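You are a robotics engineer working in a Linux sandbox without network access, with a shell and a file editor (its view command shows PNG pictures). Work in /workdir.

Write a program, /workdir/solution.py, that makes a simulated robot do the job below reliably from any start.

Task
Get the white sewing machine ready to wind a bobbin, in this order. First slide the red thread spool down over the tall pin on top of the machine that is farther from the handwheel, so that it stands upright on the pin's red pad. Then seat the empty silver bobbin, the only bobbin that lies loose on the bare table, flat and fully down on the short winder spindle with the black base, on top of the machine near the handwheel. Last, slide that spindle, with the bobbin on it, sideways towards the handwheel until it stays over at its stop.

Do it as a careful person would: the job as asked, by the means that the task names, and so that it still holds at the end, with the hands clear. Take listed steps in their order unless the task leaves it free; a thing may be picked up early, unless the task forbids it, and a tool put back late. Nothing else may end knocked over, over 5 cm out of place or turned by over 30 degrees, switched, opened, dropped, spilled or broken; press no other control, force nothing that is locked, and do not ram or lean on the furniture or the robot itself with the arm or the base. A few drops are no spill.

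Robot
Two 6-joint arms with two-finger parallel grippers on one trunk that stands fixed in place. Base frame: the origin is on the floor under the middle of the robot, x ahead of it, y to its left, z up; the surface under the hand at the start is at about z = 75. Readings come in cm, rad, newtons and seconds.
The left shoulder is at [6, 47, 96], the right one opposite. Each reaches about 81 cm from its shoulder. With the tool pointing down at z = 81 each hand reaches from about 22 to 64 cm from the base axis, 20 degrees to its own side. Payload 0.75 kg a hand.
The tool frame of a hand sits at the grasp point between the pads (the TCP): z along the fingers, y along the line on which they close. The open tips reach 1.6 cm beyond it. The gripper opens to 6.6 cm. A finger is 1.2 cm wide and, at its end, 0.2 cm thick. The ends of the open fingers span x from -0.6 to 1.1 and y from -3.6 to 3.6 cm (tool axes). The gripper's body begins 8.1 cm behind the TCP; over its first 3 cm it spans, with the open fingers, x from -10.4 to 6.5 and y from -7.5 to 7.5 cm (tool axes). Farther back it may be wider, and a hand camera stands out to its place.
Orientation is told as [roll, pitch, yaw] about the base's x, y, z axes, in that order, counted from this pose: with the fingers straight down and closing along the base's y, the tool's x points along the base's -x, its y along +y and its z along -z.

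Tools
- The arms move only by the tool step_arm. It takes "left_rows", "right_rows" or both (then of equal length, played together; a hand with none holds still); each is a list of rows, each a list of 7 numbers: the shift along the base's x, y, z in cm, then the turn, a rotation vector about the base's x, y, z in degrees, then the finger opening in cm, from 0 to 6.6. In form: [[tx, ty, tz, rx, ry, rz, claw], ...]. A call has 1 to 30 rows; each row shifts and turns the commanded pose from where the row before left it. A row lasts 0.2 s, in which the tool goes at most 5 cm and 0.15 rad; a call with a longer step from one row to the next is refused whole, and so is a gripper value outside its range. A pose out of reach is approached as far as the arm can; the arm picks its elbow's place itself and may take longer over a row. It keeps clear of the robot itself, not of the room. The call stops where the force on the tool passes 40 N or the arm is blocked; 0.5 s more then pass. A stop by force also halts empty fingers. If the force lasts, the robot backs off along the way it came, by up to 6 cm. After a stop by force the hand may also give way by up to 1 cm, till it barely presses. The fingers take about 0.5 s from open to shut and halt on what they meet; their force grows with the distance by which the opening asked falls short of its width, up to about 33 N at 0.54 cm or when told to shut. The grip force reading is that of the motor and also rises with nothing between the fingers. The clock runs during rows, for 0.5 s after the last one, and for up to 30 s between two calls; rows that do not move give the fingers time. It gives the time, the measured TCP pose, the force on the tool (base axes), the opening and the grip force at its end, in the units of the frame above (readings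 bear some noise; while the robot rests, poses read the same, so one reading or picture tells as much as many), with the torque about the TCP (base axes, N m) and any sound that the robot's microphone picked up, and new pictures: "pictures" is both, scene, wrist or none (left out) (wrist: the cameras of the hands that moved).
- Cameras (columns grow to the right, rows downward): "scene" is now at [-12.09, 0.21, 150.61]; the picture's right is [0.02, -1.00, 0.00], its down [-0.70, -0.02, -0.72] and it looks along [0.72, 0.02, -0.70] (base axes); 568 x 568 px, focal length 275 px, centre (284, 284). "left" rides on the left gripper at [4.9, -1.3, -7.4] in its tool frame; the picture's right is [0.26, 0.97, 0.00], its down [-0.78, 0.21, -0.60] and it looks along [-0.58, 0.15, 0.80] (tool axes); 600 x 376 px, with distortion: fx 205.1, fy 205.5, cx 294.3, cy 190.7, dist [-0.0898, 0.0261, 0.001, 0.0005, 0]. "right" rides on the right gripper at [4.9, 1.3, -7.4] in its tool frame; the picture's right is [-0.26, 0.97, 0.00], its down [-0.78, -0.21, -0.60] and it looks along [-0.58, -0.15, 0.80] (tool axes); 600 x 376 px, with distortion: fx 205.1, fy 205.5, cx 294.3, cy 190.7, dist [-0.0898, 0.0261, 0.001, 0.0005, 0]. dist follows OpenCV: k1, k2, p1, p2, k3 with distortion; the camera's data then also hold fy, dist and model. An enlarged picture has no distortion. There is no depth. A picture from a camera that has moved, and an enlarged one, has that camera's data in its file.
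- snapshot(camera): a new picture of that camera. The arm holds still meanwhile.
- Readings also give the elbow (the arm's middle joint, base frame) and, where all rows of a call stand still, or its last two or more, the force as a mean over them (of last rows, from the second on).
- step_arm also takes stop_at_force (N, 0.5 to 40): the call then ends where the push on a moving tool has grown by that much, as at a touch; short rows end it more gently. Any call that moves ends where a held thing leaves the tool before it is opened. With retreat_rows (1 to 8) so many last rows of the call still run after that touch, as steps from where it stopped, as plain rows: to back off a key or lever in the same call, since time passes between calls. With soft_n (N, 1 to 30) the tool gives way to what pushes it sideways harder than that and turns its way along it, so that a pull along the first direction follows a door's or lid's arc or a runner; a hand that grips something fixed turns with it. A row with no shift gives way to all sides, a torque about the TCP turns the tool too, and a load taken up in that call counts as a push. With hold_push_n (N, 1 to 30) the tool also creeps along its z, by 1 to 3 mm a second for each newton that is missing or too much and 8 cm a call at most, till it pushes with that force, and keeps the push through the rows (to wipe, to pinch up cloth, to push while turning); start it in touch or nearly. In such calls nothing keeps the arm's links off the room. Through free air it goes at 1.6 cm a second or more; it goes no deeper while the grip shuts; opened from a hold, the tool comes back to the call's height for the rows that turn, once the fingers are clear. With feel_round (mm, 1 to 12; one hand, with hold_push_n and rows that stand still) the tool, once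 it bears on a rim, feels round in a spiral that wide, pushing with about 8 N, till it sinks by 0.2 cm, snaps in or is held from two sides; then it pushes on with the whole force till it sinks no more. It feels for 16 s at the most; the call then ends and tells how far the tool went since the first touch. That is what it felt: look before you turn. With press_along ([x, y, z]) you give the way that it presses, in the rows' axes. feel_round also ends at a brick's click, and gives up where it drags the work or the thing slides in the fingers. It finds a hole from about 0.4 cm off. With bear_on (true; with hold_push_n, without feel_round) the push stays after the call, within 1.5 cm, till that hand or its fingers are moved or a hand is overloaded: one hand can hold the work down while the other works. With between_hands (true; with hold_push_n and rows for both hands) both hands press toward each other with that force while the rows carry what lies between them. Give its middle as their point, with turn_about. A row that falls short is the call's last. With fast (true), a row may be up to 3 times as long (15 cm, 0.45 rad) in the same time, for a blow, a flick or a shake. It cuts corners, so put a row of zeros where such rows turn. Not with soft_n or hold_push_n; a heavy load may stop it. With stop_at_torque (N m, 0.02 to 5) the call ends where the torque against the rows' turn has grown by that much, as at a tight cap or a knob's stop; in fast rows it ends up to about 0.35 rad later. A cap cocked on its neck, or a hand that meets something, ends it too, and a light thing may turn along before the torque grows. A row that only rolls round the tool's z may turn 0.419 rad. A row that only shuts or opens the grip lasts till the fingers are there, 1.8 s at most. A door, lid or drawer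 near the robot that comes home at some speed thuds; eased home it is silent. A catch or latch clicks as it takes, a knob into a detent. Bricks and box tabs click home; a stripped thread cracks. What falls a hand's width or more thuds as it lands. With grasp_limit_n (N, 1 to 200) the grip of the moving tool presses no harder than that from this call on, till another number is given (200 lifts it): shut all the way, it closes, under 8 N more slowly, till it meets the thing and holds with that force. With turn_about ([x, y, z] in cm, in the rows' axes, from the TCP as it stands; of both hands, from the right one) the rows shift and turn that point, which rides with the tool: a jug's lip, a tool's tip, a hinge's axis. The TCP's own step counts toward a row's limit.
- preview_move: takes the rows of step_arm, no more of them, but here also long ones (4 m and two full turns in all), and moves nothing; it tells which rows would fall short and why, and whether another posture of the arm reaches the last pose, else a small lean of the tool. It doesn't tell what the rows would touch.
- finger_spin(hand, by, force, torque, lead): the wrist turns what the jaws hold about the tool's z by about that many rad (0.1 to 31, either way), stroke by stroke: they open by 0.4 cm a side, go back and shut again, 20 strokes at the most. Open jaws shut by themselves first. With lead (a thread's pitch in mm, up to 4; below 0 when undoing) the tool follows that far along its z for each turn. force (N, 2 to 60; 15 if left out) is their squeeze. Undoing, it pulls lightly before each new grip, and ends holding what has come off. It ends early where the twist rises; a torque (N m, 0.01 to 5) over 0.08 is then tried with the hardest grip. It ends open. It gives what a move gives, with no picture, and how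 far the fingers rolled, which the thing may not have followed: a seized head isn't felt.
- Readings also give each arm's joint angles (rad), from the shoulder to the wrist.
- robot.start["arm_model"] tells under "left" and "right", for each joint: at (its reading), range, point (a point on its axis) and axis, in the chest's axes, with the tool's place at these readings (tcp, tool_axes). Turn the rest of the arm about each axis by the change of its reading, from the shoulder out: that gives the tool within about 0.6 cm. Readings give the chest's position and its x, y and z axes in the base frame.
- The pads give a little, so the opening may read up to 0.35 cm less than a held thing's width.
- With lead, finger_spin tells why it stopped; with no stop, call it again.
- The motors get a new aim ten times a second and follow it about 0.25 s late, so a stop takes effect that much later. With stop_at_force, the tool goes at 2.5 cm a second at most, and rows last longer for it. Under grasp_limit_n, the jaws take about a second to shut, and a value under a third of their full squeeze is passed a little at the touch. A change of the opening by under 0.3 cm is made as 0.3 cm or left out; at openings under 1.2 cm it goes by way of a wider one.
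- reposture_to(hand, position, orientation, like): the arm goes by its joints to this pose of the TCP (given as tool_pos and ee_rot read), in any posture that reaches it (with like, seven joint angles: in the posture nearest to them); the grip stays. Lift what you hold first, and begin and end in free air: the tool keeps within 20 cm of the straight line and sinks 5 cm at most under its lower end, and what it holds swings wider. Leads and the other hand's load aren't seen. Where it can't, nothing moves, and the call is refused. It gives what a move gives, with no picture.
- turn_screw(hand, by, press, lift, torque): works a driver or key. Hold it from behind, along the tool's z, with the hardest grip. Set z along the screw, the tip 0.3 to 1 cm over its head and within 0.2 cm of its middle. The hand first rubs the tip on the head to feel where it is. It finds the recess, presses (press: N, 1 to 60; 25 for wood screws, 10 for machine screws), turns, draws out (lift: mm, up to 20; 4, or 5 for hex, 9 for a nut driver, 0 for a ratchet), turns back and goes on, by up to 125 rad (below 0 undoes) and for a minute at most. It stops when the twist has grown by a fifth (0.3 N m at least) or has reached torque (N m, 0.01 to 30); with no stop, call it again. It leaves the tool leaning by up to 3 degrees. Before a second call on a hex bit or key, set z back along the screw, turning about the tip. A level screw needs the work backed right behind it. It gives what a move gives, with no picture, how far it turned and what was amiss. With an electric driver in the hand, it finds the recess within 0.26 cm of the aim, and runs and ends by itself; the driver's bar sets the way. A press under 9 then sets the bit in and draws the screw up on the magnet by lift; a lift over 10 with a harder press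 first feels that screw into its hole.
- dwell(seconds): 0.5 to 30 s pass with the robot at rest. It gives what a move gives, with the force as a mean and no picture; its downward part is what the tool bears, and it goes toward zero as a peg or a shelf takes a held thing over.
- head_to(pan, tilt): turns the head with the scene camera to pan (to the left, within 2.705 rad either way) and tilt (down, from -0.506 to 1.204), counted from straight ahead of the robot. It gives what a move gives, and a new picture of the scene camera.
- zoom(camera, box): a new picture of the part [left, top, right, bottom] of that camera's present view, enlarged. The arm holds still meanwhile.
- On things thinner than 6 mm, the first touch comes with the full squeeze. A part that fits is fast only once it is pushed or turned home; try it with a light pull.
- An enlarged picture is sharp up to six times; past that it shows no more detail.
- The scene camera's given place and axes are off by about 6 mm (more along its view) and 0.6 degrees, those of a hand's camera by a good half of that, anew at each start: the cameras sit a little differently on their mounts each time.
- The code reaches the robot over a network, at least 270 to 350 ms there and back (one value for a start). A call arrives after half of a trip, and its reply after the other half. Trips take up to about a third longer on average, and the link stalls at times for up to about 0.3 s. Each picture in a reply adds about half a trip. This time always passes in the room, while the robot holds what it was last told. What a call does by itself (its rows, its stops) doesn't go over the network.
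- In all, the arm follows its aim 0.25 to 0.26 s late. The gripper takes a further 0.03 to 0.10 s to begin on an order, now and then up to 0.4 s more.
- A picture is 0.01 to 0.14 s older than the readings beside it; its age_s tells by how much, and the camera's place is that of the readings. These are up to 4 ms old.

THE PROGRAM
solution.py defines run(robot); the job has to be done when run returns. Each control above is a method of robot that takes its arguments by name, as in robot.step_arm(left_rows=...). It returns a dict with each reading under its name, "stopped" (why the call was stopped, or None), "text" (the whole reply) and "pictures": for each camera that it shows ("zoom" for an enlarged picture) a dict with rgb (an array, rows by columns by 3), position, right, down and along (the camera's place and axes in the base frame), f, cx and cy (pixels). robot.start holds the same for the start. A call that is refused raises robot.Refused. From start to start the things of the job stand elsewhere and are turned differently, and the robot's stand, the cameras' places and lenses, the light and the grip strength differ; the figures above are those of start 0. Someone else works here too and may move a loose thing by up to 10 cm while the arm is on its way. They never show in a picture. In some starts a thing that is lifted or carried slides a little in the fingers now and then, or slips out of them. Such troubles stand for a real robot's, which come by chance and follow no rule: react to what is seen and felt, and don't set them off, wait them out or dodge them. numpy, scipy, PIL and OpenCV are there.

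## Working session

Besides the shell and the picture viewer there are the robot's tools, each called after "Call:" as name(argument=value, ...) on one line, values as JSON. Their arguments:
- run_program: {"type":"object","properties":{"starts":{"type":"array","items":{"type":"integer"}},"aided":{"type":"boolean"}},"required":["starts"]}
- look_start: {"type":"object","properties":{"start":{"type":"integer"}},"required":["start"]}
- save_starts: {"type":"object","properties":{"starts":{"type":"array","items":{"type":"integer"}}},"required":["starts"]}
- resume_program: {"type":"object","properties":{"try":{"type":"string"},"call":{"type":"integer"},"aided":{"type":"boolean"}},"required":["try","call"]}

Start 0 reads:
time_s: 0.0
left_tool_pos: [30.04, 46.98, 115.84]
left_ee_rot: [0.002, 0.006, 0.0]
left_force: [0.0, 0.5, 0.7]
left_wrist_torque: [0.0, 0.05, -0.01]
left_finger_gap: 6.6
left_gripper_force: 0.0
left_joint angles: [0.003, -0.337, 0.0, 1.585, -0.002, 1.901, 0.002]
left_elbow: [1.71, 47.01, 126.3]
right_tool_pos: [30.05, -47.02, 115.8]
right_ee_rot: [-0.002, 0.007, 0.002]
right_force: [-0.2, -0.7, 1.3]
right_wrist_torque: [-0.02, 0.01, 0.05]
right_finger_gap: 6.6
right_gripper_force: 0.1
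right_joint angles: [0.0, -0.337, 0.0, 1.585, -0.002, 1.901, -0.003]
right_elbow: [1.7, -47.0, 126.3]
chest position: [-0.0, 0.01, 96.02]
chest axes: [[1.0, 0.0, 0.0], [0.0, 1.0, 0.0], [0.0, 0.0, 1.0]]
head pan, tilt: [0.024, 0.771]
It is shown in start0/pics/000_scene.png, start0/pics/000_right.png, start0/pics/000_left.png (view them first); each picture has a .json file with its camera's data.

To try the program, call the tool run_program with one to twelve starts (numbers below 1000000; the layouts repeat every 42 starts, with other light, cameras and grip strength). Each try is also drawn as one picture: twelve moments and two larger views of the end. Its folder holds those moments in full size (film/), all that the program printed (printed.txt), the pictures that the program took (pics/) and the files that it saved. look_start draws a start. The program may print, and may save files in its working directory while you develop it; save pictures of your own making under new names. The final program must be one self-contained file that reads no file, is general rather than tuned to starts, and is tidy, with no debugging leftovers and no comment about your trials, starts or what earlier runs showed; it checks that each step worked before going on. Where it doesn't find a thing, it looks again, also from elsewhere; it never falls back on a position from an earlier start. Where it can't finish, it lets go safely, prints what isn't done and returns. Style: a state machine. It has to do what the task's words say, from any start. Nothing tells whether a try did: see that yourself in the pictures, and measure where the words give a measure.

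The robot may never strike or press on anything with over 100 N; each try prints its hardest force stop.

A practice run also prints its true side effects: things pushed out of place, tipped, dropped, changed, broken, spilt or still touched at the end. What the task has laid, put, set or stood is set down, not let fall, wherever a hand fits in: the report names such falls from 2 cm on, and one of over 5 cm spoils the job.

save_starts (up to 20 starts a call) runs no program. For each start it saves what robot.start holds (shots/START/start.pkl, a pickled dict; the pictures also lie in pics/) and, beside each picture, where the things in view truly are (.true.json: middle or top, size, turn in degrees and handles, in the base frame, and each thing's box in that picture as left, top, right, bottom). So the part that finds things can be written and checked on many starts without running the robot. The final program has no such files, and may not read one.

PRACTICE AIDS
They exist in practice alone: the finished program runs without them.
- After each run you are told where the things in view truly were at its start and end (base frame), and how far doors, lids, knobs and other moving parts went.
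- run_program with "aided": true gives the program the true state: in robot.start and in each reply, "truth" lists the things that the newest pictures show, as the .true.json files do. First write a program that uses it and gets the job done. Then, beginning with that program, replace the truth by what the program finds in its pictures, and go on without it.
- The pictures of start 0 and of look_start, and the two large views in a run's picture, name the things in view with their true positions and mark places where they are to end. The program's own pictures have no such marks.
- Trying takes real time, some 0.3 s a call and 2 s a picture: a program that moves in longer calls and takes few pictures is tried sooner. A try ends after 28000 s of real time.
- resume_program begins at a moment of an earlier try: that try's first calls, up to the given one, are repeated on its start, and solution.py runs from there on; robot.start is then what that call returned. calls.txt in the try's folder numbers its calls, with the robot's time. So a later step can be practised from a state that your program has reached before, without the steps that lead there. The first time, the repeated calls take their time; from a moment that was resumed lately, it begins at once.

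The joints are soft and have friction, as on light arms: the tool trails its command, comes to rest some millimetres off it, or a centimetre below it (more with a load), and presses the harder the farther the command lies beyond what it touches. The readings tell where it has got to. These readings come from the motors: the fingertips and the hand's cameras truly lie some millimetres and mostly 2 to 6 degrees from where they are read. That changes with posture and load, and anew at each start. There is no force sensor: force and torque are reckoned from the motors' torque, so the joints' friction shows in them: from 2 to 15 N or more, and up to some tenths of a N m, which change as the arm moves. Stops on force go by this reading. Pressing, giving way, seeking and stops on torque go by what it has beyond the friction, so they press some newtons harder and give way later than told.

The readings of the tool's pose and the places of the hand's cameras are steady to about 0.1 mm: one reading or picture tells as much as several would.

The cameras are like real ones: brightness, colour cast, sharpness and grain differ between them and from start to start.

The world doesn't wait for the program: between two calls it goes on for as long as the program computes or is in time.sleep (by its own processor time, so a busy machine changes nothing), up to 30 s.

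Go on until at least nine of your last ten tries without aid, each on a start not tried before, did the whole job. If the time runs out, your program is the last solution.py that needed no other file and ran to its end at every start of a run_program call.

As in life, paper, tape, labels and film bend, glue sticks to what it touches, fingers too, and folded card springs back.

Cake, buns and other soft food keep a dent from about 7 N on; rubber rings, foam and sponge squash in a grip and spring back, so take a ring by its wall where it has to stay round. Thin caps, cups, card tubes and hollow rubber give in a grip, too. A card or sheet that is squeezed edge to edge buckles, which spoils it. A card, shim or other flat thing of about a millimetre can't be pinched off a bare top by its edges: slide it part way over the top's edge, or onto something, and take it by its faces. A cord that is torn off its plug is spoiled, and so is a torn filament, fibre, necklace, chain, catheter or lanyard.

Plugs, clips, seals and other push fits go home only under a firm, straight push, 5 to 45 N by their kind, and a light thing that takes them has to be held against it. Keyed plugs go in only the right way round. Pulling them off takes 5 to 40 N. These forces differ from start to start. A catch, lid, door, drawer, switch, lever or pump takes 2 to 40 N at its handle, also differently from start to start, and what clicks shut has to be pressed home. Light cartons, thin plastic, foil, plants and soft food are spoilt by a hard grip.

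```bash
cd /workdir; ls -laR . | head -50; for f in start0/pics/*.json; do echo $f; cat $f; echo; done; nproc; free -g; python3 -V
```

```text
.:
total 16
drwxr-xr-x  4 agent agent 4096 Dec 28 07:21 .
drwxr-xr-x 22 root  root  4096 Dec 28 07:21 ..
drwxr-xr-x  2 agent agent 4096 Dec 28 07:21 pics
drwxr-xr-x  3 agent agent 4096 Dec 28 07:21 start0

./pics:
total 8
drwxr-xr-x 2 agent agent 4096 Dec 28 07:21 .
drwxr-xr-x 4 agent agent 4096 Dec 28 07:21 ..

./start0:
total 12
drwxr-xr-x 3 agent agent 4096 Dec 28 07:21 .
drwxr-xr-x 4 agent agent 4096 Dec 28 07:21 ..
drwxr-xr-x 2 agent agent 4096 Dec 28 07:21 pics

./start0/pics:
total 932
drwxr-xr-x 2 agent agent   4096 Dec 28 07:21 .
drwxr-xr-x 3 agent agent   4096 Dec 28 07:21 ..
-rw-r--r-- 1 agent agent    272 Jan  1  1970 000_left.json
-rw-r--r-- 1 agent agent 332265 Jan  1  1970 000_left.png
-rw-r--r-- 1 agent agent    275 Jan  1  1970 000_right.json
-rw-r--r-- 1 agent agent 242920 Jan  1  1970 000_right.png
-rw-r--r-- 1 agent agent    195 Jan  1  1970 000_scene.json
-rw-r--r-- 1 agent agent 351944 Jan  1  1970 000_scene.png
start0/pics/000_left.json
{"position": [25.25, 45.76, 123.19], "right": [-0.2581, 0.9661, 0.0015], "down": [0.7782, 0.207, 0.5928], "along": [0.5725, 0.1542, -0.8054], "f": 205.1, "cx": 294.3, "cy": 190.7, "fy": 205.5, "dist": [-0.0898, 0.0261, 0.001, 0.0005, 0], "model": "radial", "age_s": 0.023}
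start0/pics/000_right.json
{"position": [25.24, -45.83, 123.31], "right": [0.2531, 0.9674, -0.0051], "down": [0.7801, -0.201, 0.5925], "along": [0.5722, -0.1541, -0.8056], "f": 205.1, "cx": 294.3, "cy": 190.7, "fy": 205.5, "dist": [-0.0898, 0.0261, 0.001, 0.0005, 0], "model": "radial", "age_s": 0.024}
start0/pics/000_scene.json
{"position": [-12.09, 0.21, 150.61], "right": [0.0247, -0.9997, 0.0], "down": [-0.6971, -0.0172, -0.7168], "along": [0.7166, 0.0177, -0.6973], "f": 274.9, "cx": 284.0, "cy": 284.0, "age_s": 0.04}
2
               total        used        free      shared  buff/cache   available
Mem:               3           0           3           0           0           3
Swap:              0           0           0
Python 3.13.15
```

View /workdir/start0/pics/000_scene.png

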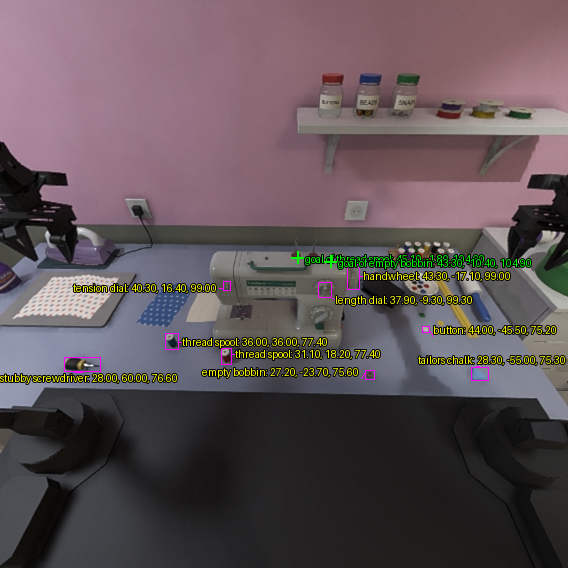

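View /workdir/start0/pics/000_right.png

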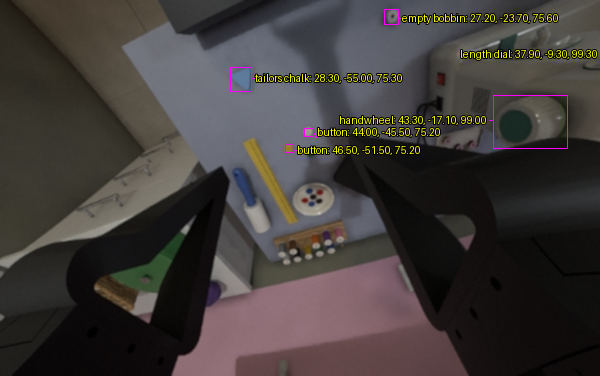

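View /workdir/start0/pics/000_left.png

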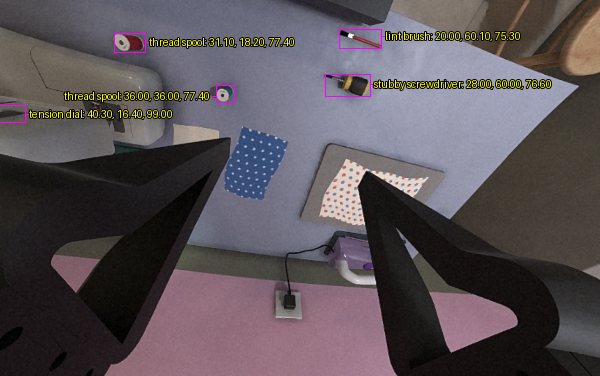

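Call:
save_starts(starts=[0,1,2,3,4,5,6,7,8,9,10,11,12,13,14,15,16,17,18,19])

```text
shots/0: start.pkl, pics/000_scene.true.json, pics/000_right.true.json, pics/000_left.true.json
shots/1: start.pkl, pics/000_scene.true.json, pics/000_right.true.json, pics/000_left.true.json
shots/2: start.pkl, pics/000_scene.true.json, pics/000_right.true.json, pics/000_left.true.json
shots/3: start.pkl, pics/000_scene.true.json, pics/000_right.true.json, pics/000_left.true.json
shots/4: start.pkl, pics/000_scene.true.json, pics/000_right.true.json, pics/000_left.true.json
shots/5: start.pkl, pics/000_scene.true.json, pics/000_right.true.json, pics/000_left.true.json
shots/6: start.pkl, pics/000_scene.true.json, pics/000_right.true.json, pics/000_left.true.json
shots/7: start.pkl, pics/000_scene.true.json, pics/000_right.true.json, pics/000_left.true.json
shots/8: start.pkl, pics/000_scene.true.json, pics/000_right.true.json, pics/000_left.true.json
shots/9: start.pkl, pics/000_scene.true.json, pics/000_right.true.json, pics/000_left.true.json
shots/10: start.pkl, pics/000_scene.true.json, pics/000_right.true.json, pics/000_left.true.json
shots/11: start.pkl, pics/000_scene.true.json, pics/000_right.true.json, pics/000_left.true.json
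shots/12: start.pkl, pics/000_scene.true.json, pics/000_right.true.json, pics/000_left.true.json
shots/13: start.pkl, pics/000_scene.true.json, pics/000_right.true.json, pics/000_left.true.json
shots/14: start.pkl, pics/000_scene.true.json, pics/000_right.true.json, pics/000_left.true.json
shots/15: start.pkl, pics/000_scene.true.json, pics/000_right.true.json, pics/000_left.true.json
shots/16: start.pkl, pics/000_scene.true.json, pics/000_right.true.json, pics/000_left.true.json
shots/17: start.pkl, pics/000_scene.true.json, pics/000_right.true.json, pics/000_left.true.json
shots/18: start.pkl, pics/000_scene.true.json, pics/000_right.true.json, pics/000_left.true.json
shots/19: start.pkl, pics/000_scene.true.json, pics/000_right.true.json, pics/000_left.true.json
```

Call:
look_start(start=1)

```text
time_s: 0.0
left_tool_pos: [30.03, 47.0, 115.8]
left_ee_rot: [0.002, 0.005, -0.003]
left_force: [-0.1, 1.3, 0.5]
left_wrist_torque: [0.08, 0.03, -0.02]
left_finger_gap: 6.59
left_gripper_force: 0.1
left_joint angles: [0.002, -0.337, 0.0, 1.585, -0.002, 1.901, -0.003]
left_elbow: [1.72, 47.01, 126.29]
right_tool_pos: [30.03, -46.96, 115.81]
right_ee_rot: [0.002, 0.007, -0.003]
right_force: [-1.1, -0.3, 0.3]
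right_wrist_torque: [-0.04, 0.03, -0.01]
right_finger_gap: 6.59
right_gripper_force: 0.0
right_joint angles: [0.0, -0.337, 0.0, 1.585, 0.002, 1.901, 0.002]
right_elbow: [1.7, -47.01, 126.31]
chest position: [0.0, 0.0, 96.0]
chest axes: [[1.0, 0.0, 0.0], [0.0, 1.0, 0.0], [0.0, 0.0, 1.0]]
head pan, tilt: [0.11, 0.911]
pictures: runs/002_start1/pics/000_scene.png, runs/002_start1/pics/000_right.png, runs/002_start1/pics/000_left.png
```

Call:
save_starts(starts=[20,21,22,23,24,25,26,27,28,29,30,31,32,33,34,35,36,37,38,39])

```text
shots/20: start.pkl, pics/000_scene.true.json, pics/000_right.true.json, pics/000_left.true.json
shots/21: start.pkl, pics/000_scene.true.json, pics/000_right.true.json, pics/000_left.true.json
shots/22: start.pkl, pics/000_scene.true.json, pics/000_right.true.json, pics/000_left.true.json
shots/23: start.pkl, pics/000_scene.true.json, pics/000_right.true.json, pics/000_left.true.json
shots/24: start.pkl, pics/000_scene.true.json, pics/000_right.true.json, pics/000_left.true.json
shots/25: start.pkl, pics/000_scene.true.json, pics/000_right.true.json, pics/000_left.true.json
shots/26: start.pkl, pics/000_scene.true.json, pics/000_right.true.json, pics/000_left.true.json
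shots/27: start.pkl, pics/000_scene.true.json, pics/000_right.true.json, pics/000_left.true.json
shots/28: start.pkl, pics/000_scene.true.json, pics/000_right.true.json, pics/000_left.true.json
shots/29: start.pkl, pics/000_scene.true.json, pics/000_right.true.json, pics/000_left.true.json
shots/30: start.pkl, pics/000_scene.true.json, pics/000_right.true.json, pics/000_left.true.json
shots/31: start.pkl, pics/000_scene.true.json, pics/000_right.true.json, pics/000_left.true.json
shots/32: start.pkl, pics/000_scene.true.json, pics/000_right.true.json, pics/000_left.true.json
shots/33: start.pkl, pics/000_scene.true.json, pics/000_right.true.json, pics/000_left.true.json
shots/34: start.pkl, pics/000_scene.true.json, pics/000_right.true.json, pics/000_left.true.json
shots/35: start.pkl, pics/000_scene.true.json, pics/000_right.true.json, pics/000_left.true.json
shots/36: start.pkl, pics/000_scene.true.json, pics/000_right.true.json, pics/000_left.true.json
shots/37: start.pkl, pics/000_scene.true.json, pics/000_right.true.json, pics/000_left.true.json
shots/38: start.pkl, pics/000_scene.true.json, pics/000_right.true.json, pics/000_left.true.json
shots/39: start.pkl, pics/000_scene.true.json, pics/000_right.true.json, pics/000_left.true.json
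```

```bash
cd /workdir; ls -R shots/0; cat shots/0/pics/000_scene.true.json; echo; cat shots/0/pics/000_right.true.json; python3 -c "
import pickle
s=pickle.load(open('shots/0/start.pkl','rb'))
for k,v in s.items():
    if k=='pictures':
        for c,p in v.items(): print(c,{a:(b if a!='rgb' else b.shape) for a,b in p.items()})
    else: print(k,':',v)
"; pip list 2>/dev/null
```

```text
shots/0:
pics
start.pkl

shots/0/pics:
000_left.json
000_left.png
000_left.true.json
000_right.json
000_right.png
000_right.true.json
000_scene.json
000_scene.png
000_scene.true.json
{"time_s": 0.0, "things": [{"name": "thread spool", "centre": [31.1, 18.2, 77.4], "size": [2.4, 2.4, 4.8], "yaw": 136.0, "tilt": 0, "foot_top_z": [75.0, 79.8], "box": [221, 348, 231, 364]}, {"name": "left spool pin", "top": [45.1, -1.8, 104.6], "size": [3.2, 3.2], "yaw": -90.0}, {"name": "empty bobbin", "centre": [27.2, -23.7, 75.6], "size": [2.1, 2.0, 1.2], "yaw": 99.0, "tilt": 0, "foot_top_z": [75.0, 76.1], "box": [365, 370, 374, 379]}, {"name": "winder bobbin seat", "top": [43.3, -10.4, 104.9], "size": [2.2, 2.2], "yaw": -90.0}, {"name": "tension dial", "centre": [40.3, 16.4, 99.0], "moves": "turns", "axis": [0.0, 1.0, 0.0], "pivot": [40.3, 16.4, 99.0], "now": 60.0, "shut_open": [0.0, 160.0], "box": [223, 281, 230, 290]}, {"name": "handwheel", "centre": [43.3, -17.1, 99.0], "handles": [[43.3, -17.2, 99.0]], "moves": "turns", "axis": [0.0, -1.0, 0.0], "pivot": [43.3, -17.0, 99.0], "now": -0.0, "shut_open": [0.0, 360.0], "box": [347, 264, 359, 289]}, {"name": "thread spool", "centre": [36.0, 36.0, 77.4], "size": [2.4, 2.4, 4.8], "yaw": -90.0, "tilt": 0, "foot_top_z": [75.0, 79.8], "box": [165, 333, 178, 349]}, {"name": "tailors chalk", "centre": [28.3, -55.0, 75.3], "size": [4.5, 4.1, 0.7], "yaw": -90.0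, "tilt": 0, "foot_top_z": [75.0, 75.7], "box": [471, 367, 488, 380]}, {"name": "length dial", "centre": [37.9, -9.3, 99.3], "handles": [[37.2, -9.3, 99.3]], "moves": "turns", "axis": [1.0, 0.0, 0.0], "pivot": [38.8, -9.3, 99.3], "now": 110.0, "shut_open": [0.0, 220.0], "box": [318, 282, 331, 297]}, {"name": "stubby screwdriver", "centre": [28.0, 60.0, 76.6], "size": [9.5, 3.6, 3.3], "yaw": -90.0, "tilt": 0, "foot_top_z": [75.0, 78.3], "handles": [[28.0, 62.6, 76.6]], "box": [64, 357, 100, 371]}, {"name": "button", "centre": [44.0, -45.5, 75.2], "size": [2.2, 2.1, 0.4], "yaw": -30.0, "tilt": 0, "foot_top_z": [75.0, 75.4], "box": [422, 326, 429, 332]}, {"name": "lint brush", "centre": [20.0, 60.1, 75.3], "size": [8.8, 0.9, 0.6], "yaw": -90.0, "tilt": 0, "foot_top_z": [75.0, 75.6]}, {"name": "button", "centre": [46.5, -51.5, 75.2], "size": [2.2, 2.1, 0.4], "yaw": -60.0, "tilt": 0, "foot_top_z": [75.0, 75.4]}]}
{"time_s": 0.0, "things": [{"name": "thread spool", "centre": [31.1, 18.2, 77.4], "size": [2.4, 2.4, 4.8], "yaw": 136.0, "tilt": 0, "foot_top_z": [75.0, 79.8]}, {"name": "left spool pin", "top": [45.1, -1.8, 104.6], "size": [3.2, 3.2], "yaw": -90.0}, {"name": "empty bobbin", "centre": [27.2, -23.7, 75.6], "size": [2.1, 2.0, 1.2], "yaw": 99.0, "tilt": 0, "foot_top_z": [75.0, 76.1], "box": [384, 9, 398, 24]}, {"name": "winder bobbin seat", "top": [43.3, -10.4, 104.9], "size": [2.2, 2.2], "yaw": -90.0}, {"name": "tension dial", "centre": [40.3, 16.4, 99.0], "moves": "turns", "axis": [0.0, 1.0, 0.0], "pivot": [40.3, 16.4, 99.0], "now": 60.0, "shut_open": [0.0, 160.0]}, {"name": "handwheel", "centre": [43.3, -17.1, 99.0], "handles": [[43.3, -17.2, 99.0]], "moves": "turns", "axis": [0.0, -1.0, 0.0], "pivot": [43.3, -17.0, 99.0], "now": -0.0, "shut_open": [0.0, 360.0], "box":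 [493, 95, 567, 148]}, {"name": "thread spool", "centre": [36.0, 36.0, 77.4], "size": [2.4, 2.4, 4.8], "yaw": -90.0, "tilt": 0, "foot_top_z": [75.0, 79.8]}, {"name": "tailors chalk", "centre": [28.3, -55.0, 75.3], "size": [4.5, 4.1, 0.7], "yaw": -90.0, "tilt": 0, "foot_top_z": [75.0, 75.7], "box": [230, 67, 251, 91]}, {"name": "length dial", "centre": [37.9, -9.3, 99.3], "handles": [[37.2, -9.3, 99.3]], "moves": "turns", "axis": [1.0, 0.0, 0.0], "pivot": [38.8, -9.3, 99.3], "now": 110.0, "shut_open": [0.0, 220.0], "box": [602, 47, 618, 64]}, {"name": "stubby screwdriver", "centre": [28.0, 60.0, 76.6], "size": [9.5, 3.6, 3.3], "yaw": -90.0, "tilt": 0, "foot_top_z": [75.0, 78.3], "handles": [[28.0, 62.6, 76.6]]}, {"name": "button", "centre": [44.0, -45.5, 75.2], "size": [2.2, 2.1, 0.4], "yaw": -30.0, "tilt": 0, "foot_top_z": [75.0, 75.4], "box": [304, 128, 313, 136]}, {"name": "lint brush", "centre": [20.0, 60.1, 75.3], "size": [8.8, 0.9, 0.6], "yaw": -90.0, "tilt": 0, "foot_top_z": [75.0, 75.6]}, {"name": "button", "centre": [46.5, -51.5, 75.2], "size": [2.2, 2.1, 0.4], "yaw": -60.0, "tilt": 0, "foot_top_z": [75.0, 75.4], "box": [285, 144, 293, 152]}]}stopped : None
text : time_s: 0.0
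left_tool_pos: [30.04, 46.98, 115.84]
left_ee_rot: [0.002, 0.006, 0.0]
left_force: [0.0, 0.5, 0.7]
left_wrist_torque: [0.0, 0.05, -0.01]
left_finger_gap: 6.6
left_gripper_force: 0.0
left_joint angles: [0.003, -0.337, 0.0, 1.585, -0.002, 1.901, 0.002]
left_elbow: [1.71, 47.01, 126.3]
right_tool_pos: [30.05, -47.02, 115.8]
right_ee_rot: [-0.002, 0.007, 0.002]
right_force: [-0.2, -0.7, 1.3]
right_wrist_torque: [-0.02, 0.01, 0.05]
right_finger_gap: 6.6
right_gripper_force: 0.1
right_joint angles: [0.0, -0.337, 0.0, 1.585, -0.002, 1.901, -0.003]
right_elbow: [1.7, -47.0, 126.3]
chest position: [-0.0, 0.01, 96.02]
chest axes: [[1.0, 0.0, 0.0], [0.0, 1.0, 0.0], [0.0, 0.0, 1.0]]
head pan, tilt: [0.024, 0.771]
time_s : 0.0
left_tool_pos : [30.04, 46.98, 115.84]
left_ee_rot : [0.002, 0.006, 0.0]
left_force : [0.0, 0.5, 0.7]
left_wrist_torque : [0.0, 0.05, -0.01]
left_finger_gap : 6.6
left_gripper_force : 0.0
left_joint angles : [0.003, -0.337, 0.0, 1.585, -0.002, 1.901, 0.002]
left_elbow : [1.71, 47.01, 126.3]
right_tool_pos : [30.05, -47.02, 115.8]
right_ee_rot : [-0.002, 0.007, 0.002]
right_force : [-0.2, -0.7, 1.3]
right_wrist_torque : [-0.02, 0.01, 0.05]
right_finger_gap : 6.6
right_gripper_force : 0.1
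right_joint angles : [0.0, -0.337, 0.0, 1.585, -0.002, 1.901, -0.003]
right_elbow : [1.7, -47.0, 126.3]
chest position : [-0.0, 0.01, 96.02]
chest axes : [[1.0, 0.0, 0.0], [0.0, 1.0, 0.0], [0.0, 0.0, 1.0]]
head pan, tilt : [0.024, 0.771]
scene {'position': array([-12.09,   0.21, 150.61]), 'right': array([ 0.0247, -0.9997,  0.    ]), 'down': array([-0.6971, -0.0172, -0.7168]), 'along': array([ 0.7166,  0.0177, -0.6973]), 'f': 274.9, 'cx': 284.0, 'cy': 284.0, 'age_s': 0.04, 'rgb': (568, 568, 3)}
right {'position': array([ 25.24, -45.83, 123.31]), 'right': array([ 0.2531,  0.9674, -0.0051]), 'down': array([ 0.7801, -0.201 ,  0.5925]), 'along': array([ 0.5722, -0.1541, -0.8056]), 'f': 205.1, 'cx': 294.3, 'cy': 190.7, 'fy': 205.5, 'dist': array([-0.0898,  0.0261,  0.001 ,  0.0005,  0.    ]), 'model': 'radial', 'age_s': 0.024, 'rgb': (376, 600, 3)}
left {'position': array([ 25.25,  45.76, 123.19]), 'right': array([-0.2581,  0.9661,  0.0015]), 'down': array([0.7782, 0.207 , 0.5928]), 'along': array([ 0.5725,  0.1542, -0.8054]), 'f': 205.1, 'cx': 294.3, 'cy': 190.7, 'fy': 205.5, 'dist': array([-0.0898,  0.0261,  0.001 ,  0.0005,  0.    ]), 'model': 'radial', 'age_s': 0.023, 'rgb': (376, 600, 3)}
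arm_model : {'left': {'at': [0.00279, -0.33667, 0.0, 1.58424, -0.00192, 1.90031, 0.00227], 'range': [[-3.05433, 3.05433], [-1.81514, 1.22173], [0.0, 0.0], [0.03491, 3.10669], [-3.05433, 3.05433], [-1.8326, 2.19911], [-3.05433, 3.05433]], 'point': [[6.0, 47.0, -4.81], [6.0, 47.0, 0.0], [6.0, 47.0, 0.0], [1.71, 47.01, 30.28], [20.67, 46.96, 36.64], [30.16, 46.93, 39.81], [30.09, 46.95, 29.34]], 'axis': [[0.0, 0.0, -1.0], [0.0028, 1.0, 0.0], [0.0, 0.0, 0.0], [0.0028, 1.0, 0.0], [-0.9482, 0.0027, -0.3176], [0.0022, 1.0, 0.0018], [0.0063, -0.0018, 1.0]], 'slides': [False, False, False, False, False, False, False], 'tcp': [30.04, 46.97, 19.84], 'tool_axes': [[-1.0, -0.0008, 0.0055], [-0.0008, 1.0, 0.0018], [-0.0055, 0.0018, -1.0]]}, 'right': {'at': [0.00052, -0.33598, 0.0, 1.58493, -0.00192, 1.90014, -0.00279], 'range': [[-3.05433, 3.05433], [-1.81514, 1.22173], [0.0, 0.0], [0.03491, 3.10669], [-3.05433, 3.05433], [-1.8326, 2.19911], [-3.05433, 3.05433]], 'point': [[6.0, -47.0, -4.8], [6.0, -47.0, 0.0], [6.0, -47.0, 0.0], [1.73, -47.0, 30.29], [20.7, -46.99, 36.61], [30.19, -46.99, 39.78], [30.11, -47.01, 29.3]], 'axis': [[0.0, 0.0, 1.0], [-0.0005, 1.0, 0.0], [0.0, 0.0, 0.0], [-0.0005, 1.0, 0.0], [0.9487, 0.0004, 0.3163], [0.0001, 1.0, -0.0018], [-0.0075, -0.0018, -1.0]], 'slides': [False, False, False, False, False, False, False], 'tcp': [30.05, -47.02, 19.8], 'tool_axes': [[-1.0, -0.0019, 0.0067], [-0.0019, 1.0, -0.0018], [-0.0067, -0.0018, -1.0]]}}
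```

Call:
save_starts(starts=[40,41,42,43,44,45])

```text
shots/40: start.pkl, pics/000_scene.true.json, pics/000_right.true.json, pics/000_left.true.json
shots/41: start.pkl, pics/000_scene.true.json, pics/000_right.true.json, pics/000_left.true.json
shots/42: start.pkl, pics/000_scene.true.json, pics/000_right.true.json, pics/000_left.true.json
shots/43: start.pkl, pics/000_scene.true.json, pics/000_right.true.json, pics/000_left.true.json
shots/44: start.pkl, pics/000_scene.true.json, pics/000_right.true.json, pics/000_left.true.json
shots/45: start.pkl, pics/000_scene.true.json, pics/000_right.true.json, pics/000_left.true.json
```

```bash
cd /workdir; cat > tools_list.py <<'E'
import json,pickle,glob,numpy as np
for i in range(46):
    try: s=pickle.load(open(f'shots/{i}/start.pkl','rb'))
    except: continue
    t=json.load(open(f'shots/{i}/pics/000_scene.true.json'))['things']
    out=[]
    for x in t:
        n=x['name']
        if n in('thread spool','empty bobbin','left spool pin','winder bobbin seat','handwheel') :
            out.append(f"{n[:6]}{x.get('centre',x.get('top'))}"+(f"y{x['yaw']}" if n.startswith('left') else '')+(f"t{x['tilt']}" if x.get('tilt') else ''))
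    print(i,s['head pan, tilt'],np.round(s['pictures']['scene']['position']),s['pictures']['scene']['f'],' '.join(out))
names={}
for i in range(46):
    try: t=json.load(open(f'shots/{i}/pics/000_scene.true.json'))['things']
    except: continue
    for x in t: names.setdefault(x['name'],[]).append((i,x.get('size')))
for n,v in names.items(): print(n,len(v),v[:6])
E
python3 tools_list.py; python3 -m pip list 2>/dev/null; python3 -c "import cv2,scipy,numpy,PIL;print(cv2.__version__,scipy.__version__,numpy.__version__)"; which gcc g++ cc
```

```text
0 [0.024, 0.771] [-12.   0. 151.] 274.9 thread[31.1, 18.2, 77.4] left s[45.1, -1.8, 104.6]y-90.0 empty [27.2, -23.7, 75.6] winder[43.3, -10.4, 104.9] handwh[43.3, -17.1, 99.0] thread[36.0, 36.0, 77.4]
1 [0.11, 0.911] [-13.   1. 149.] 254.8 thread[34.6, 30.3, 77.4] left s[45.1, -1.8, 104.6]y-90.0 empty [25.7, -22.4, 75.6] winder[43.3, -10.4, 104.9] handwh[43.3, -17.1, 99.0] thread[36.0, 36.0, 77.4]
2 [0.311, 0.976] [-14.   2. 149.] 261.7 thread[33.9, 42.1, 77.4] left s[45.1, 8.2, 104.6]y-90.0 empty [32.2, -15.2, 75.6] winder[43.3, -0.4, 104.9] thread[36.0, 46.0, 77.4]
3 [0.22, 0.883] [-13.   2. 150.] 221.2 thread[36.2, 31.3, 77.4] left s[45.1, -1.8, 104.6]y-90.0 empty [38.6, -26.0, 75.6] winder[43.3, -10.4, 104.9] handwh[43.3, -17.1, 99.0] thread[36.0, 36.0, 77.4]
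4 [-0.059, 0.784] [-12.  -1. 150.] 274.9 thread[26.1, 17.0, 77.4] left s[50.1, -6.8, 104.6]y-90.0 empty [35.2, -31.7, 75.6] winder[48.3, -15.4, 104.9] handwh[48.3, -22.1, 99.0] thread[41.0, 31.0, 77.4]
5 [0.279, 0.778] [-12.   2. 151.] 277.9 thread[30.3, 35.2, 77.4] left s[50.1, 3.2, 104.6]y-90.0 empty [33.0, -18.5, 75.6] winder[48.3, -5.4, 104.9] thread[41.0, 41.0, 77.4] handwh[48.3, -12.1, 99.0]
6 [-0.178, 0.829] [-13.  -1. 150.] 238.5 thread[31.8, 20.0, 77.4] left s[45.1, -1.8, 104.6]y-90.0 empty [36.5, -28.1, 75.6] winder[43.3, -10.4, 104.9] handwh[43.3, -17.1, 99.0] thread[36.0, 36.0, 77.4]
7 [0.248, 0.871] [-13.   2. 150.] 255.6 thread[30.9, 33.2, 77.4] left s[55.1, 8.2, 104.6]y-90.0 empty [36.6, -10.1, 75.6] winder[53.3, -0.4, 104.9] thread[46.0, 46.0, 77.4]
8 [-0.005, 0.829] [-12.  -0. 150.] 244.4 thread[30.1, 34.0, 77.4] left s[50.1, -1.8, 104.6]y-90.0 empty [31.1, -20.9, 75.6] winder[48.3, -10.4, 104.9] handwh[48.3, -17.1, 99.0] thread[41.0, 36.0, 77.4]
9 [0.309, 0.86] [-13.   2. 150.] 243.6 thread[52.1, 35.7, 77.4] left s[55.1, 8.2, 104.6]y-90.0 empty [43.6, -12.5, 75.6] winder[53.3, -0.4, 104.9] thread[46.0, 46.0, 77.4]
10 [0.213, 0.794] [-12.   2. 150.] 221.3 thread[23.5, 20.1, 77.4] left s[45.1, -1.8, 104.6]y-90.0 empty [33.7, -22.2, 75.6] winder[43.3, -10.4, 104.9] handwh[43.3, -17.1, 99.0] thread[36.0, 36.0, 77.4]
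11 [0.278, 0.888] [-13.   2. 150.] 256.6 thread[31.4, 43.0, 77.4] left s[45.1, 8.2, 104.6]y-90.0 empty [38.9, -14.4, 75.6] winder[43.3, -0.4, 104.9] thread[36.0, 46.0, 77.4]
12 [0.143, 0.918] [-13.   1. 149.] 246.3 thread[30.4, 28.5, 77.4] left s[45.1, -1.8, 104.6]y-90.0 empty [28.3, -29.1, 75.6] winder[43.3, -10.4, 104.9] handwh[43.3, -17.1, 99.0] thread[36.0, 36.0, 77.4]
13 [0.229, 0.916] [-13.   2. 149.] 280.1 thread[37.0, 40.7, 77.4] left s[45.1, 8.2, 104.6]y-90.0 empty [30.3, -8.6, 75.6] winder[43.3, -0.4, 104.9] thread[36.0, 46.0, 77.4]
14 [-0.04, 0.759] [-12.  -0. 151.] 212.7 thread[36.8, 36.4, 77.4] left s[50.1, 3.2, 104.6]y-90.0 empty [35.7, -14.7, 75.6] winder[48.3, -5.4, 104.9] thread[41.0, 41.0, 77.4] handwh[48.3, -12.1, 99.0]
15 [0.073, 0.761] [-12.   1. 151.] 216.3 thread[31.2, 21.8, 77.4] left s[50.1, -6.8, 104.6]y-90.0 empty [37.7, -34.4, 75.6] winder[48.3, -15.4, 104.9] handwh[48.3, -22.1, 99.0] thread[41.0, 31.0, 77.4]
16 [0.405, 0.855] [-13.   3. 150.] 259.1 thread[30.6, 43.4, 77.4] left s[55.1, 18.2, 104.6]y-90.0 empty [41.9, -4.8, 75.6] winder[53.3, 9.6, 104.9] thread[46.0, 56.0, 77.4]
17 [0.042, 0.937] [-13.   0. 149.] 293.5 thread[26.6, 20.8, 77.4] left s[45.1, -1.8, 104.6]y-90.0 empty [31.5, -25.9, 75.6] winder[43.3, -10.4, 104.9] handwh[43.3, -17.1, 99.0] thread[36.0, 36.0, 77.4]
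18 [-0.016, 0.794] [-12.  -0. 150.] 237.6 thread[25.9, 21.3, 77.4] left s[50.1, -1.8, 104.6]y-90.0 empty [37.2, -27.8, 75.6] winder[48.3, -10.4, 104.9] handwh[48.3, -17.1, 99.0] thread[41.0, 36.0, 77.4]
19 [0.051, 0.953] [-13.   0. 149.] 230.2 thread[36.6, 37.3, 77.4] left s[50.1, 3.2, 104.6]y-90.0 empty [33.4, -20.3, 75.6] winder[48.3, -5.4, 104.9] thread[41.0, 41.0, 77.4] handwh[48.3, -12.1, 99.0]
20 [0.155, 0.819] [-12.   1. 150.] 278.3 thread[31.9, 38.9, 77.4] left s[45.1, 8.2, 104.6]y-90.0 empty [30.2, -18.6, 75.6] winder[43.3, -0.4, 104.9] thread[36.0, 46.0, 77.4]
21 [-0.487, 0.759] [-13.  -4. 151.] 269.2 thread[48.4, -14.8, 77.4] left s[44.8, -54.4, 104.6]y-135.0 empty [22.3, -68.7, 75.6] winder[37.4, -59.2, 104.9] handwh[32.7, -63.9, 99.0]
22 [0.106, 0.846] [-13.   1. 150.] 265.4 thread[30.6, 27.9, 77.4] left s[45.1, -1.8, 104.6]y-90.0 empty [33.6, -23.2, 75.6] winder[43.3, -10.4, 104.9] handwh[43.3, -17.1, 99.0] thread[36.0, 36.0, 77.4]
23 [0.188, 0.808] [-12.   2. 150.] 291.1 thread[26.8, 27.7, 77.4] left s[45.1, -1.8, 104.6]y-90.0 empty [33.8, -22.6, 75.6] winder[43.3, -10.4, 104.9] handwh[43.3, -17.1, 99.0] thread[36.0, 36.0, 77.4]
24 [0.103, 0.609] [-11.   1. 152.] 257.5 thread[42.8, 20.8, 77.4] left s[60.1, 3.2, 104.6]y-90.0 empty [40.5, -18.1, 75.6] winder[58.3, -5.4, 104.9] thread[51.0, 41.0, 77.4]
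25 [-0.152, 0.876] [-13.  -1. 150.] 278.1 thread[21.4, 15.1, 77.4] left s[45.1, -6.8, 104.6]y-90.0 empty [36.3, -30.2, 75.6] winder[43.3, -15.4, 104.9] handwh[43.3, -22.1, 99.0] thread[36.0, 31.0, 77.4]
26 [0.009, 0.794] [-12.   0. 150.] 291.1 thread[26.9, 27.5, 77.4] left s[50.1, -6.8, 104.6]y-90.0 empty [40.0, -31.1, 75.6] winder[48.3, -15.4, 104.9] handwh[48.3, -22.1, 99.0] thread[41.0, 31.0, 77.4]
27 [-0.054, 0.873] [-13.  -0. 150.] 291.7 thread[36.5, 21.1, 77.4] left s[50.1, -6.8, 104.6]y-90.0 empty [32.9, -25.5, 75.6] winder[48.3, -15.4, 104.9] handwh[48.3, -22.1, 99.0] thread[41.0, 31.0, 77.4]
28 [-0.258, 0.89] [-13.  -2. 150.] 236.9 thread[57.3, -13.2, 77.4] left s[51.8, -40.2, 104.6]y-135.0 empty [26.9, -40.7, 75.6] winder[44.5, -45.0, 104.9] handwh[39.8, -49.7, 99.0]
29 [0.159, 0.867] [-13.   1. 150.] 234.7 thread[52.9, 41.9, 77.4] left s[55.1, 8.2, 104.6]y-90.0 empty [46.5, -11.1, 75.6] winder[53.3, -0.4, 104.9] thread[46.0, 46.0, 77.4]
30 [-0.03, 0.752] [-12.  -0. 151.] 284.8 thread[46.1, 34.6, 77.4] left s[60.1, 3.2, 104.6]y-90.0 empty [42.8, -22.6, 75.6] winder[58.3, -5.4, 104.9] thread[51.0, 41.0, 77.4]
31 [0.389, 0.899] [-13.   3. 150.] 289.4 thread[31.3, 46.1, 77.4] left s[50.1, 13.2, 104.6]y-90.0 empty [30.6, -7.3, 75.6] winder[48.3, 4.6, 104.9] thread[41.0, 51.0, 77.4]
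32 [0.408, 0.679] [-12.   4. 151.] 226.7 thread[34.3, 43.5, 77.4] left s[50.1, 13.2, 104.6]y-90.0 empty [38.5, -4.9, 75.6] winder[48.3, 4.6, 104.9] thread[41.0, 51.0, 77.4]
33 [0.082, 0.698] [-12.   1. 151.] 253.7 thread[29.0, 19.1, 77.4] left s[45.1, -1.8, 104.6]y-90.0 empty [36.1, -25.5, 75.6] winder[43.3, -10.4, 104.9] handwh[43.3, -17.1, 99.0] thread[36.0, 36.0, 77.4]
34 [-0.288, 0.993] [-14.  -2. 149.] 215.4 thread[29.6, 17.9, 77.4] left s[45.1, -1.8, 104.6]y-90.0 empty [29.7, -29.3, 75.6] winder[43.3, -10.4, 104.9] handwh[43.3, -17.1, 99.0] thread[36.0, 36.0, 77.4]
35 [0.093, 0.888] [-13.   1. 150.] 275.6 thread[33.1, 26.3, 77.4] left s[50.1, -6.8, 104.6]y-90.0 empty [37.4, -30.0, 75.6] winder[48.3, -15.4, 104.9] handwh[48.3, -22.1, 99.0] thread[41.0, 31.0, 77.4]
36 [0.302, 0.909] [-13.   2. 149.] 286.1 thread[20.7, 31.5, 77.4] left s[45.1, 8.2, 104.6]y-90.0 empty [33.4, -13.2, 75.6] winder[43.3, -0.4, 104.9] thread[36.0, 46.0, 77.4]
37 [-0.194, 0.864] [-13.  -2. 150.] 276.2 thread[30.0, 20.9, 77.4] left s[50.1, -6.8, 104.6]y-90.0 empty [35.4, -27.3, 75.6] winder[48.3, -15.4, 104.9] handwh[48.3, -22.1, 99.0] thread[41.0, 31.0, 77.4]
38 [0.073, 0.649] [-12.   1. 152.] 218.6 thread[47.5, 38.9, 77.4] left s[50.1, 3.2, 104.6]y-90.0 empty [38.6, -22.8, 75.6] winder[48.3, -5.4, 104.9] thread[41.0, 41.0, 77.4] handwh[48.3, -12.1, 99.0]
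39 [0.182, 0.819] [-12.   2. 150.] 216.6 thread[36.0, 35.8, 77.4] left s[60.1, 13.2, 104.6]y-90.0 empty [51.9, -10.6, 75.6] winder[58.3, 4.6, 104.9] thread[51.0, 51.0, 77.4]
40 [0.23, 0.749] [-12.   2. 151.] 264.4 thread[25.1, 42.4, 77.4] left s[45.1, 8.2, 104.6]y-90.0 empty [34.1, -14.0, 75.6] winder[43.3, -0.4, 104.9] thread[36.0, 46.0, 77.4]
41 [-0.22, 0.63] [-12.  -2. 152.] 215.3 thread[37.5, 23.8, 77.4] left s[50.1, -6.8, 104.6]y-90.0 empty [32.1, -32.7, 75.6] winder[48.3, -15.4, 104.9] handwh[48.3, -22.1, 99.0] thread[41.0, 31.0, 77.4]
42 [-0.234, 0.883] [-13.  -2. 150.] 224.7 thread[31.1, 18.2, 77.4] left s[45.1, -1.8, 104.6]y-90.0 empty [27.2, -23.7, 75.6] winder[43.3, -10.4, 104.9] handwh[43.3, -17.1, 99.0] thread[36.0, 36.0, 77.4]
43 [-0.051, 0.911] [-13.  -0. 149.] 226.0 thread[34.6, 30.3, 77.4] left s[45.1, -1.8, 104.6]y-90.0 empty [25.7, -22.4, 75.6] winder[43.3, -10.4, 104.9] handwh[43.3, -17.1, 99.0] thread[36.0, 36.0, 77.4]
44 [0.082, 0.759] [-12.   1. 151.] 226.8 thread[33.9, 42.1, 77.4] left s[45.1, 8.2, 104.6]y-90.0 empty [32.2, -15.2, 75.6] winder[43.3, -0.4, 104.9] thread[36.0, 46.0, 77.4]
45 [0.024, 0.833] [-12.   0. 150.] 291.4 thread[36.2, 31.3, 77.4] left s[45.1, -1.8, 104.6]y-90.0 empty [38.6, -26.0, 75.6] winder[43.3, -10.4, 104.9] handwh[43.3, -17.1, 99.0] thread[36.0, 36.0, 77.4]
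thread spool 90 [(0, [2.4, 2.4, 4.8]), (0, [2.4, 2.4, 4.8]), (1, [2.4, 2.4, 4.8]), (1, [2.4, 2.4, 4.8]), (2, [2.4, 2.4, 4.8]), (2, [2.4, 2.4, 4.8])]
left spool pin 46 [(0, [3.2, 3.2]), (1, [3.2, 3.2]), (2, [3.2, 3.2]), (3, [3.2, 3.2]), (4, [3.2, 3.2]), (5, [3.2, 3.2])]
empty bobbin 46 [(0, [2.1, 2.0, 1.2]), (1, [2.1, 2.0, 1.2]), (2, [2.1, 2.0, 1.2]), (3, [2.1, 2.0, 1.2]), (4, [2.1, 2.0, 1.2]), (5, [2.1, 2.0, 1.2])]
winder bobbin seat 46 [(0, [2.2, 2.2]), (1, [2.2, 2.2]), (2, [2.2, 2.2]), (3, [2.2, 2.2]), (4, [2.2, 2.2]), (5, [2.2, 2.2])]
tension dial 42 [(0, None), (1, None), (2, None), (3, None), (4, None), (5, None)]
handwheel 30 [(0, None), (1, None), (3, None), (4, None), (5, None), (6, None)]
tailors chalk 43 [(0, [4.5, 4.1, 0.7]), (1, [4.5, 4.1, 0.7]), (2, [4.5, 4.1, 0.7]), (3, [4.5, 4.1, 0.7]), (4, [4.5, 4.1, 0.7]), (5, [4.5, 4.1, 0.7])]
length dial 27 [(0, None), (1, None), (3, None), (4, None), (6, None), (8, None)]
stubby screwdriver 28 [(0, [9.5, 3.6, 3.3]), (1, [9.5, 3.6, 3.3]), (3, [9.5, 3.6, 3.3]), (4, [9.5, 3.6, 3.3]), (5, [9.5, 3.6, 3.3]), (6, [9.5, 3.6, 3.3])]
button 46 [(0, [2.2, 2.1, 0.4]), (0, [2.2, 2.1, 0.4]), (1, [2.2, 2.1, 0.4]), (1, [2.2, 2.1, 0.4]), (2, [2.2, 2.1, 0.4]), (2, [2.2, 2.1, 0.4])]
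lint brush 30 [(0, [8.8, 0.9, 0.6]), (1, [8.8, 0.9, 0.6]), (3, [8.8, 0.9, 0.6]), (4, [8.8, 0.9, 0.6]), (5, [8.8, 0.9, 0.6]), (6, [8.8, 0.9, 0.6])]
take-up lever 17 [(1, None), (2, None), (4, None), (6, None), (11, None), (12, None)]
carrying handle 21 [(2, None), (5, None), (7, None), (9, None), (11, None), (13, None)]
hemmer foot 8 [(2, [1.5, 3.7, 0.5]), (11, [1.5, 3.7, 0.5]), (13, [1.5, 3.7, 0.5]), (20, [1.5, 3.7, 0.5]), (31, [1.5, 3.7, 0.5]), (36, [1.5, 3.7, 0.5])]
extension table 10 [(2, [16.2, 14.3, 6.2]), (11, [16.2, 14.3, 6.2]), (13, [16.2, 14.3, 6.2]), (16, [16.2, 14.3, 6.2]), (20, [16.2, 14.3, 6.2]), (31, [16.2, 14.3, 6.2])]
pattern dial 10 [(4, None), (15, None), (21, None), (25, None), (26, None), (27, None)]
sewing machine 3 [(16, [38.8, 14.2, 34.8]), (21, [38.8, 14.2, 34.8]), (28, [38.8, 14.2, 34.8])]
winder spindle 4 [(17, None), (21, None), (25, None), (28, None)]
bobbin winder 3 [(21, None), (25, None), (28, None)]
reverse lever 2 [(25, None), (28, None)]
4.12.0 1.16.1 2.3.5which: no gcc in (/usr/local/sbin:/usr/local/bin:/usr/sbin:/usr/bin:/sbin:/bin)
which: no g++ in (/usr/local/sbin:/usr/local/bin:/usr/sbin:/usr/bin:/sbin:/bin)
which: no cc in (/usr/local/sbin:/usr/local/bin:/usr/sbin:/usr/bin:/sbin:/bin)
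```

```bash
cd /workdir; mkdir -p view; cat > /tmp/m.py <<'E'
import cv2,numpy as np
ims=[cv2.imread(f'shots/{i}/pics/000_scene.png') for i in [2,7,9,16,21,28]]
cv2.imwrite('view/m1.png',np.vstack([np.hstack(ims[:3]),np.hstack(ims[3:])]))
E
python3 /tmp/m.py; python3 - <<'E'
import json
for i in (17,21,25,28,2,16):
  for c in ('scene','left','right'):
    for x in json.load(open(f'/workdir/shots/{i}/pics/000_{c}.true.json'))['things']:
        if c=='scene' and x['name'] in('winder spindle','bobbin winder','sewing machine','carrying handle','take-up lever','reverse lever','extension table'): print(i,x)
E
```

```text
17 {'name': 'winder spindle', 'centre': [43.3, -10.4, 105.3], 'moves': 'turns', 'axis': [0.0, 0.0, 1.0], 'pivot': [43.3, -10.4, 104.9], 'now': -0.0, 'shut_open': [0.0, 360.0], 'box': [340, 194, 346, 202]}
21 {'name': 'bobbin winder', 'centre': [37.4, -59.2, 104.6], 'moves': 'slides', 'axis': [-0.71, -0.71, 0.0], 'now': 0.0, 'shut_open': [0.0, 0.8]}
21 {'name': 'carrying handle', 'centre': [43.9, -47.4, 105.0], 'handles': [[43.6, -47.1, 105.0]], 'moves': 'turns', 'axis': [0.71, 0.71, 0.0], 'pivot': [45.3, -48.9, 105.0], 'now': -0.0, 'shut_open': [0.0, 90.0], 'box': [299, 228, 346, 241]}
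21 {'name': 'winder spindle', 'centre': [37.4, -59.2, 105.3], 'moves': 'turns', 'axis': [0.0, 0.0, 1.0], 'pivot': [37.4, -59.2, 104.9], 'now': -0.0, 'shut_open': [0.0, 360.0]}
21 {'name': 'sewing machine', 'centre': [46.0, -48.8, 92.4], 'size': [38.8, 14.2, 34.8], 'yaw': -135.0, 'tilt': 0, 'foot_top_z': [75.0, 109.8], 'box': [263, 215, 382, 320]}
25 {'name': 'bobbin winder', 'centre': [43.3, -15.4, 104.6], 'moves': 'slides', 'axis': [0.0, -1.0, 0.0], 'now': 0.0, 'shut_open': [0.0, 0.8]}
25 {'name': 'winder spindle', 'centre': [43.3, -15.4, 105.3], 'moves': 'turns', 'axis': [0.0, 0.0, 1.0], 'pivot': [43.3, -15.4, 104.9], 'now': -0.0, 'shut_open': [0.0, 360.0]}
25 {'name': 'carrying handle', 'centre': [39.6, -2.5, 105.0], 'handles': [[39.1, -2.5, 105.0]], 'moves': 'turns', 'axis': [0.0, 1.0, 0.0], 'pivot': [41.6, -2.5, 105.0], 'now': -0.0, 'shut_open': [0.0, 90.0], 'box': [227, 225, 287, 240]}
25 {'name': 'reverse lever', 'centre': [36.9, -14.3, 85.3], 'moves': 'slides', 'axis': [0.0, 0.0, -1.0], 'now': -0.0, 'shut_open': [0.0, 1.1], 'box': [299, 286, 308, 293]}
25 {'name': 'take-up lever', 'centre': [39.6, 8.9, 98.6], 'moves': 'slides', 'axis': [0.0, 0.0, 1.0], 'now': -0.0, 'shut_open': [-5.0, 3.0]}
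28 {'name': 'bobbin winder', 'centre': [44.5, -45.0, 104.6], 'moves': 'slides', 'axis': [-0.71, -0.71, 0.0], 'now': 0.0, 'shut_open': [0.0, 0.8]}
28 {'name': 'winder spindle', 'centre': [44.5, -45.0, 105.3], 'moves': 'turns', 'axis': [0.0, 0.0, 1.0], 'pivot': [44.5, -45.0, 104.9], 'now': -0.0, 'shut_open': [0.0, 360.0]}
28 {'name': 'carrying handle', 'centre': [51.0, -33.3, 105.0], 'handles': [[50.6, -32.9, 105.0]], 'moves': 'turns', 'axis': [0.71, 0.71, 0.0], 'pivot': [52.4, -34.7, 105.0], 'now': -0.0, 'shut_open': [0.0, 90.0], 'box': [306, 197, 348, 214]}
28 {'name': 'reverse lever', 'centre': [40.7, -39.7, 85.3], 'moves': 'slides', 'axis': [0.0, 0.0, -1.0], 'now': -0.0, 'shut_open': [0.0, 1.1], 'box': [340, 263, 348, 269]}
28 {'name': 'sewing machine', 'centre': [53.0, -34.6, 92.4], 'size': [38.8, 14.2, 34.8], 'yaw': -135.0, 'tilt': 0, 'foot_top_z': [75.0, 109.8], 'box': [273, 186, 383, 290]}
2 {'name': 'take-up lever', 'centre': [39.6, 23.9, 98.6], 'moves': 'slides', 'axis': [0.0, 0.0, 1.0], 'now': -0.0, 'shut_open': [-5.0, 3.0]}
2 {'name': 'carrying handle', 'centre': [39.6, 12.5, 105.0], 'handles': [[39.1, 12.5, 105.0]], 'moves': 'turns', 'axis': [0.0, 1.0, 0.0], 'pivot': [41.6, 12.5, 105.0], 'now': -0.0, 'shut_open': [0.0, 90.0], 'box': [281, 191, 338, 210]}
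2 {'name': 'extension table', 'centre': [42.0, 24.5, 79.9], 'size': [16.2, 14.3, 6.2], 'yaw': -90.0, 'tilt': 0, 'foot_top_z': [76.8, 83.0], 'box': [242, 230, 292, 278]}
16 {'name': 'carrying handle', 'centre': [49.6, 22.5, 105.0], 'handles': [[49.1, 22.5, 105.0]], 'moves': 'turns', 'axis': [0.0, 1.0, 0.0], 'pivot': [51.6, 22.5, 105.0], 'now': -0.0, 'shut_open': [0.0, 90.0], 'box': [286, 209, 333, 226]}
16 {'name': 'extension table', 'centre': [52.0, 34.5, 79.9], 'size': [16.2, 14.3, 6.2], 'yaw': -90.0, 'tilt': 0, 'foot_top_z': [76.8, 83.0], 'box': [251, 243, 295, 286]}
16 {'name': 'sewing machine', 'centre': [52.0, 23.0, 92.4], 'size': [38.8, 14.2, 34.8], 'yaw': -90.0, 'tilt': 0, 'foot_top_z': [75.0, 109.8], 'box': [254, 197, 371, 306]}
```

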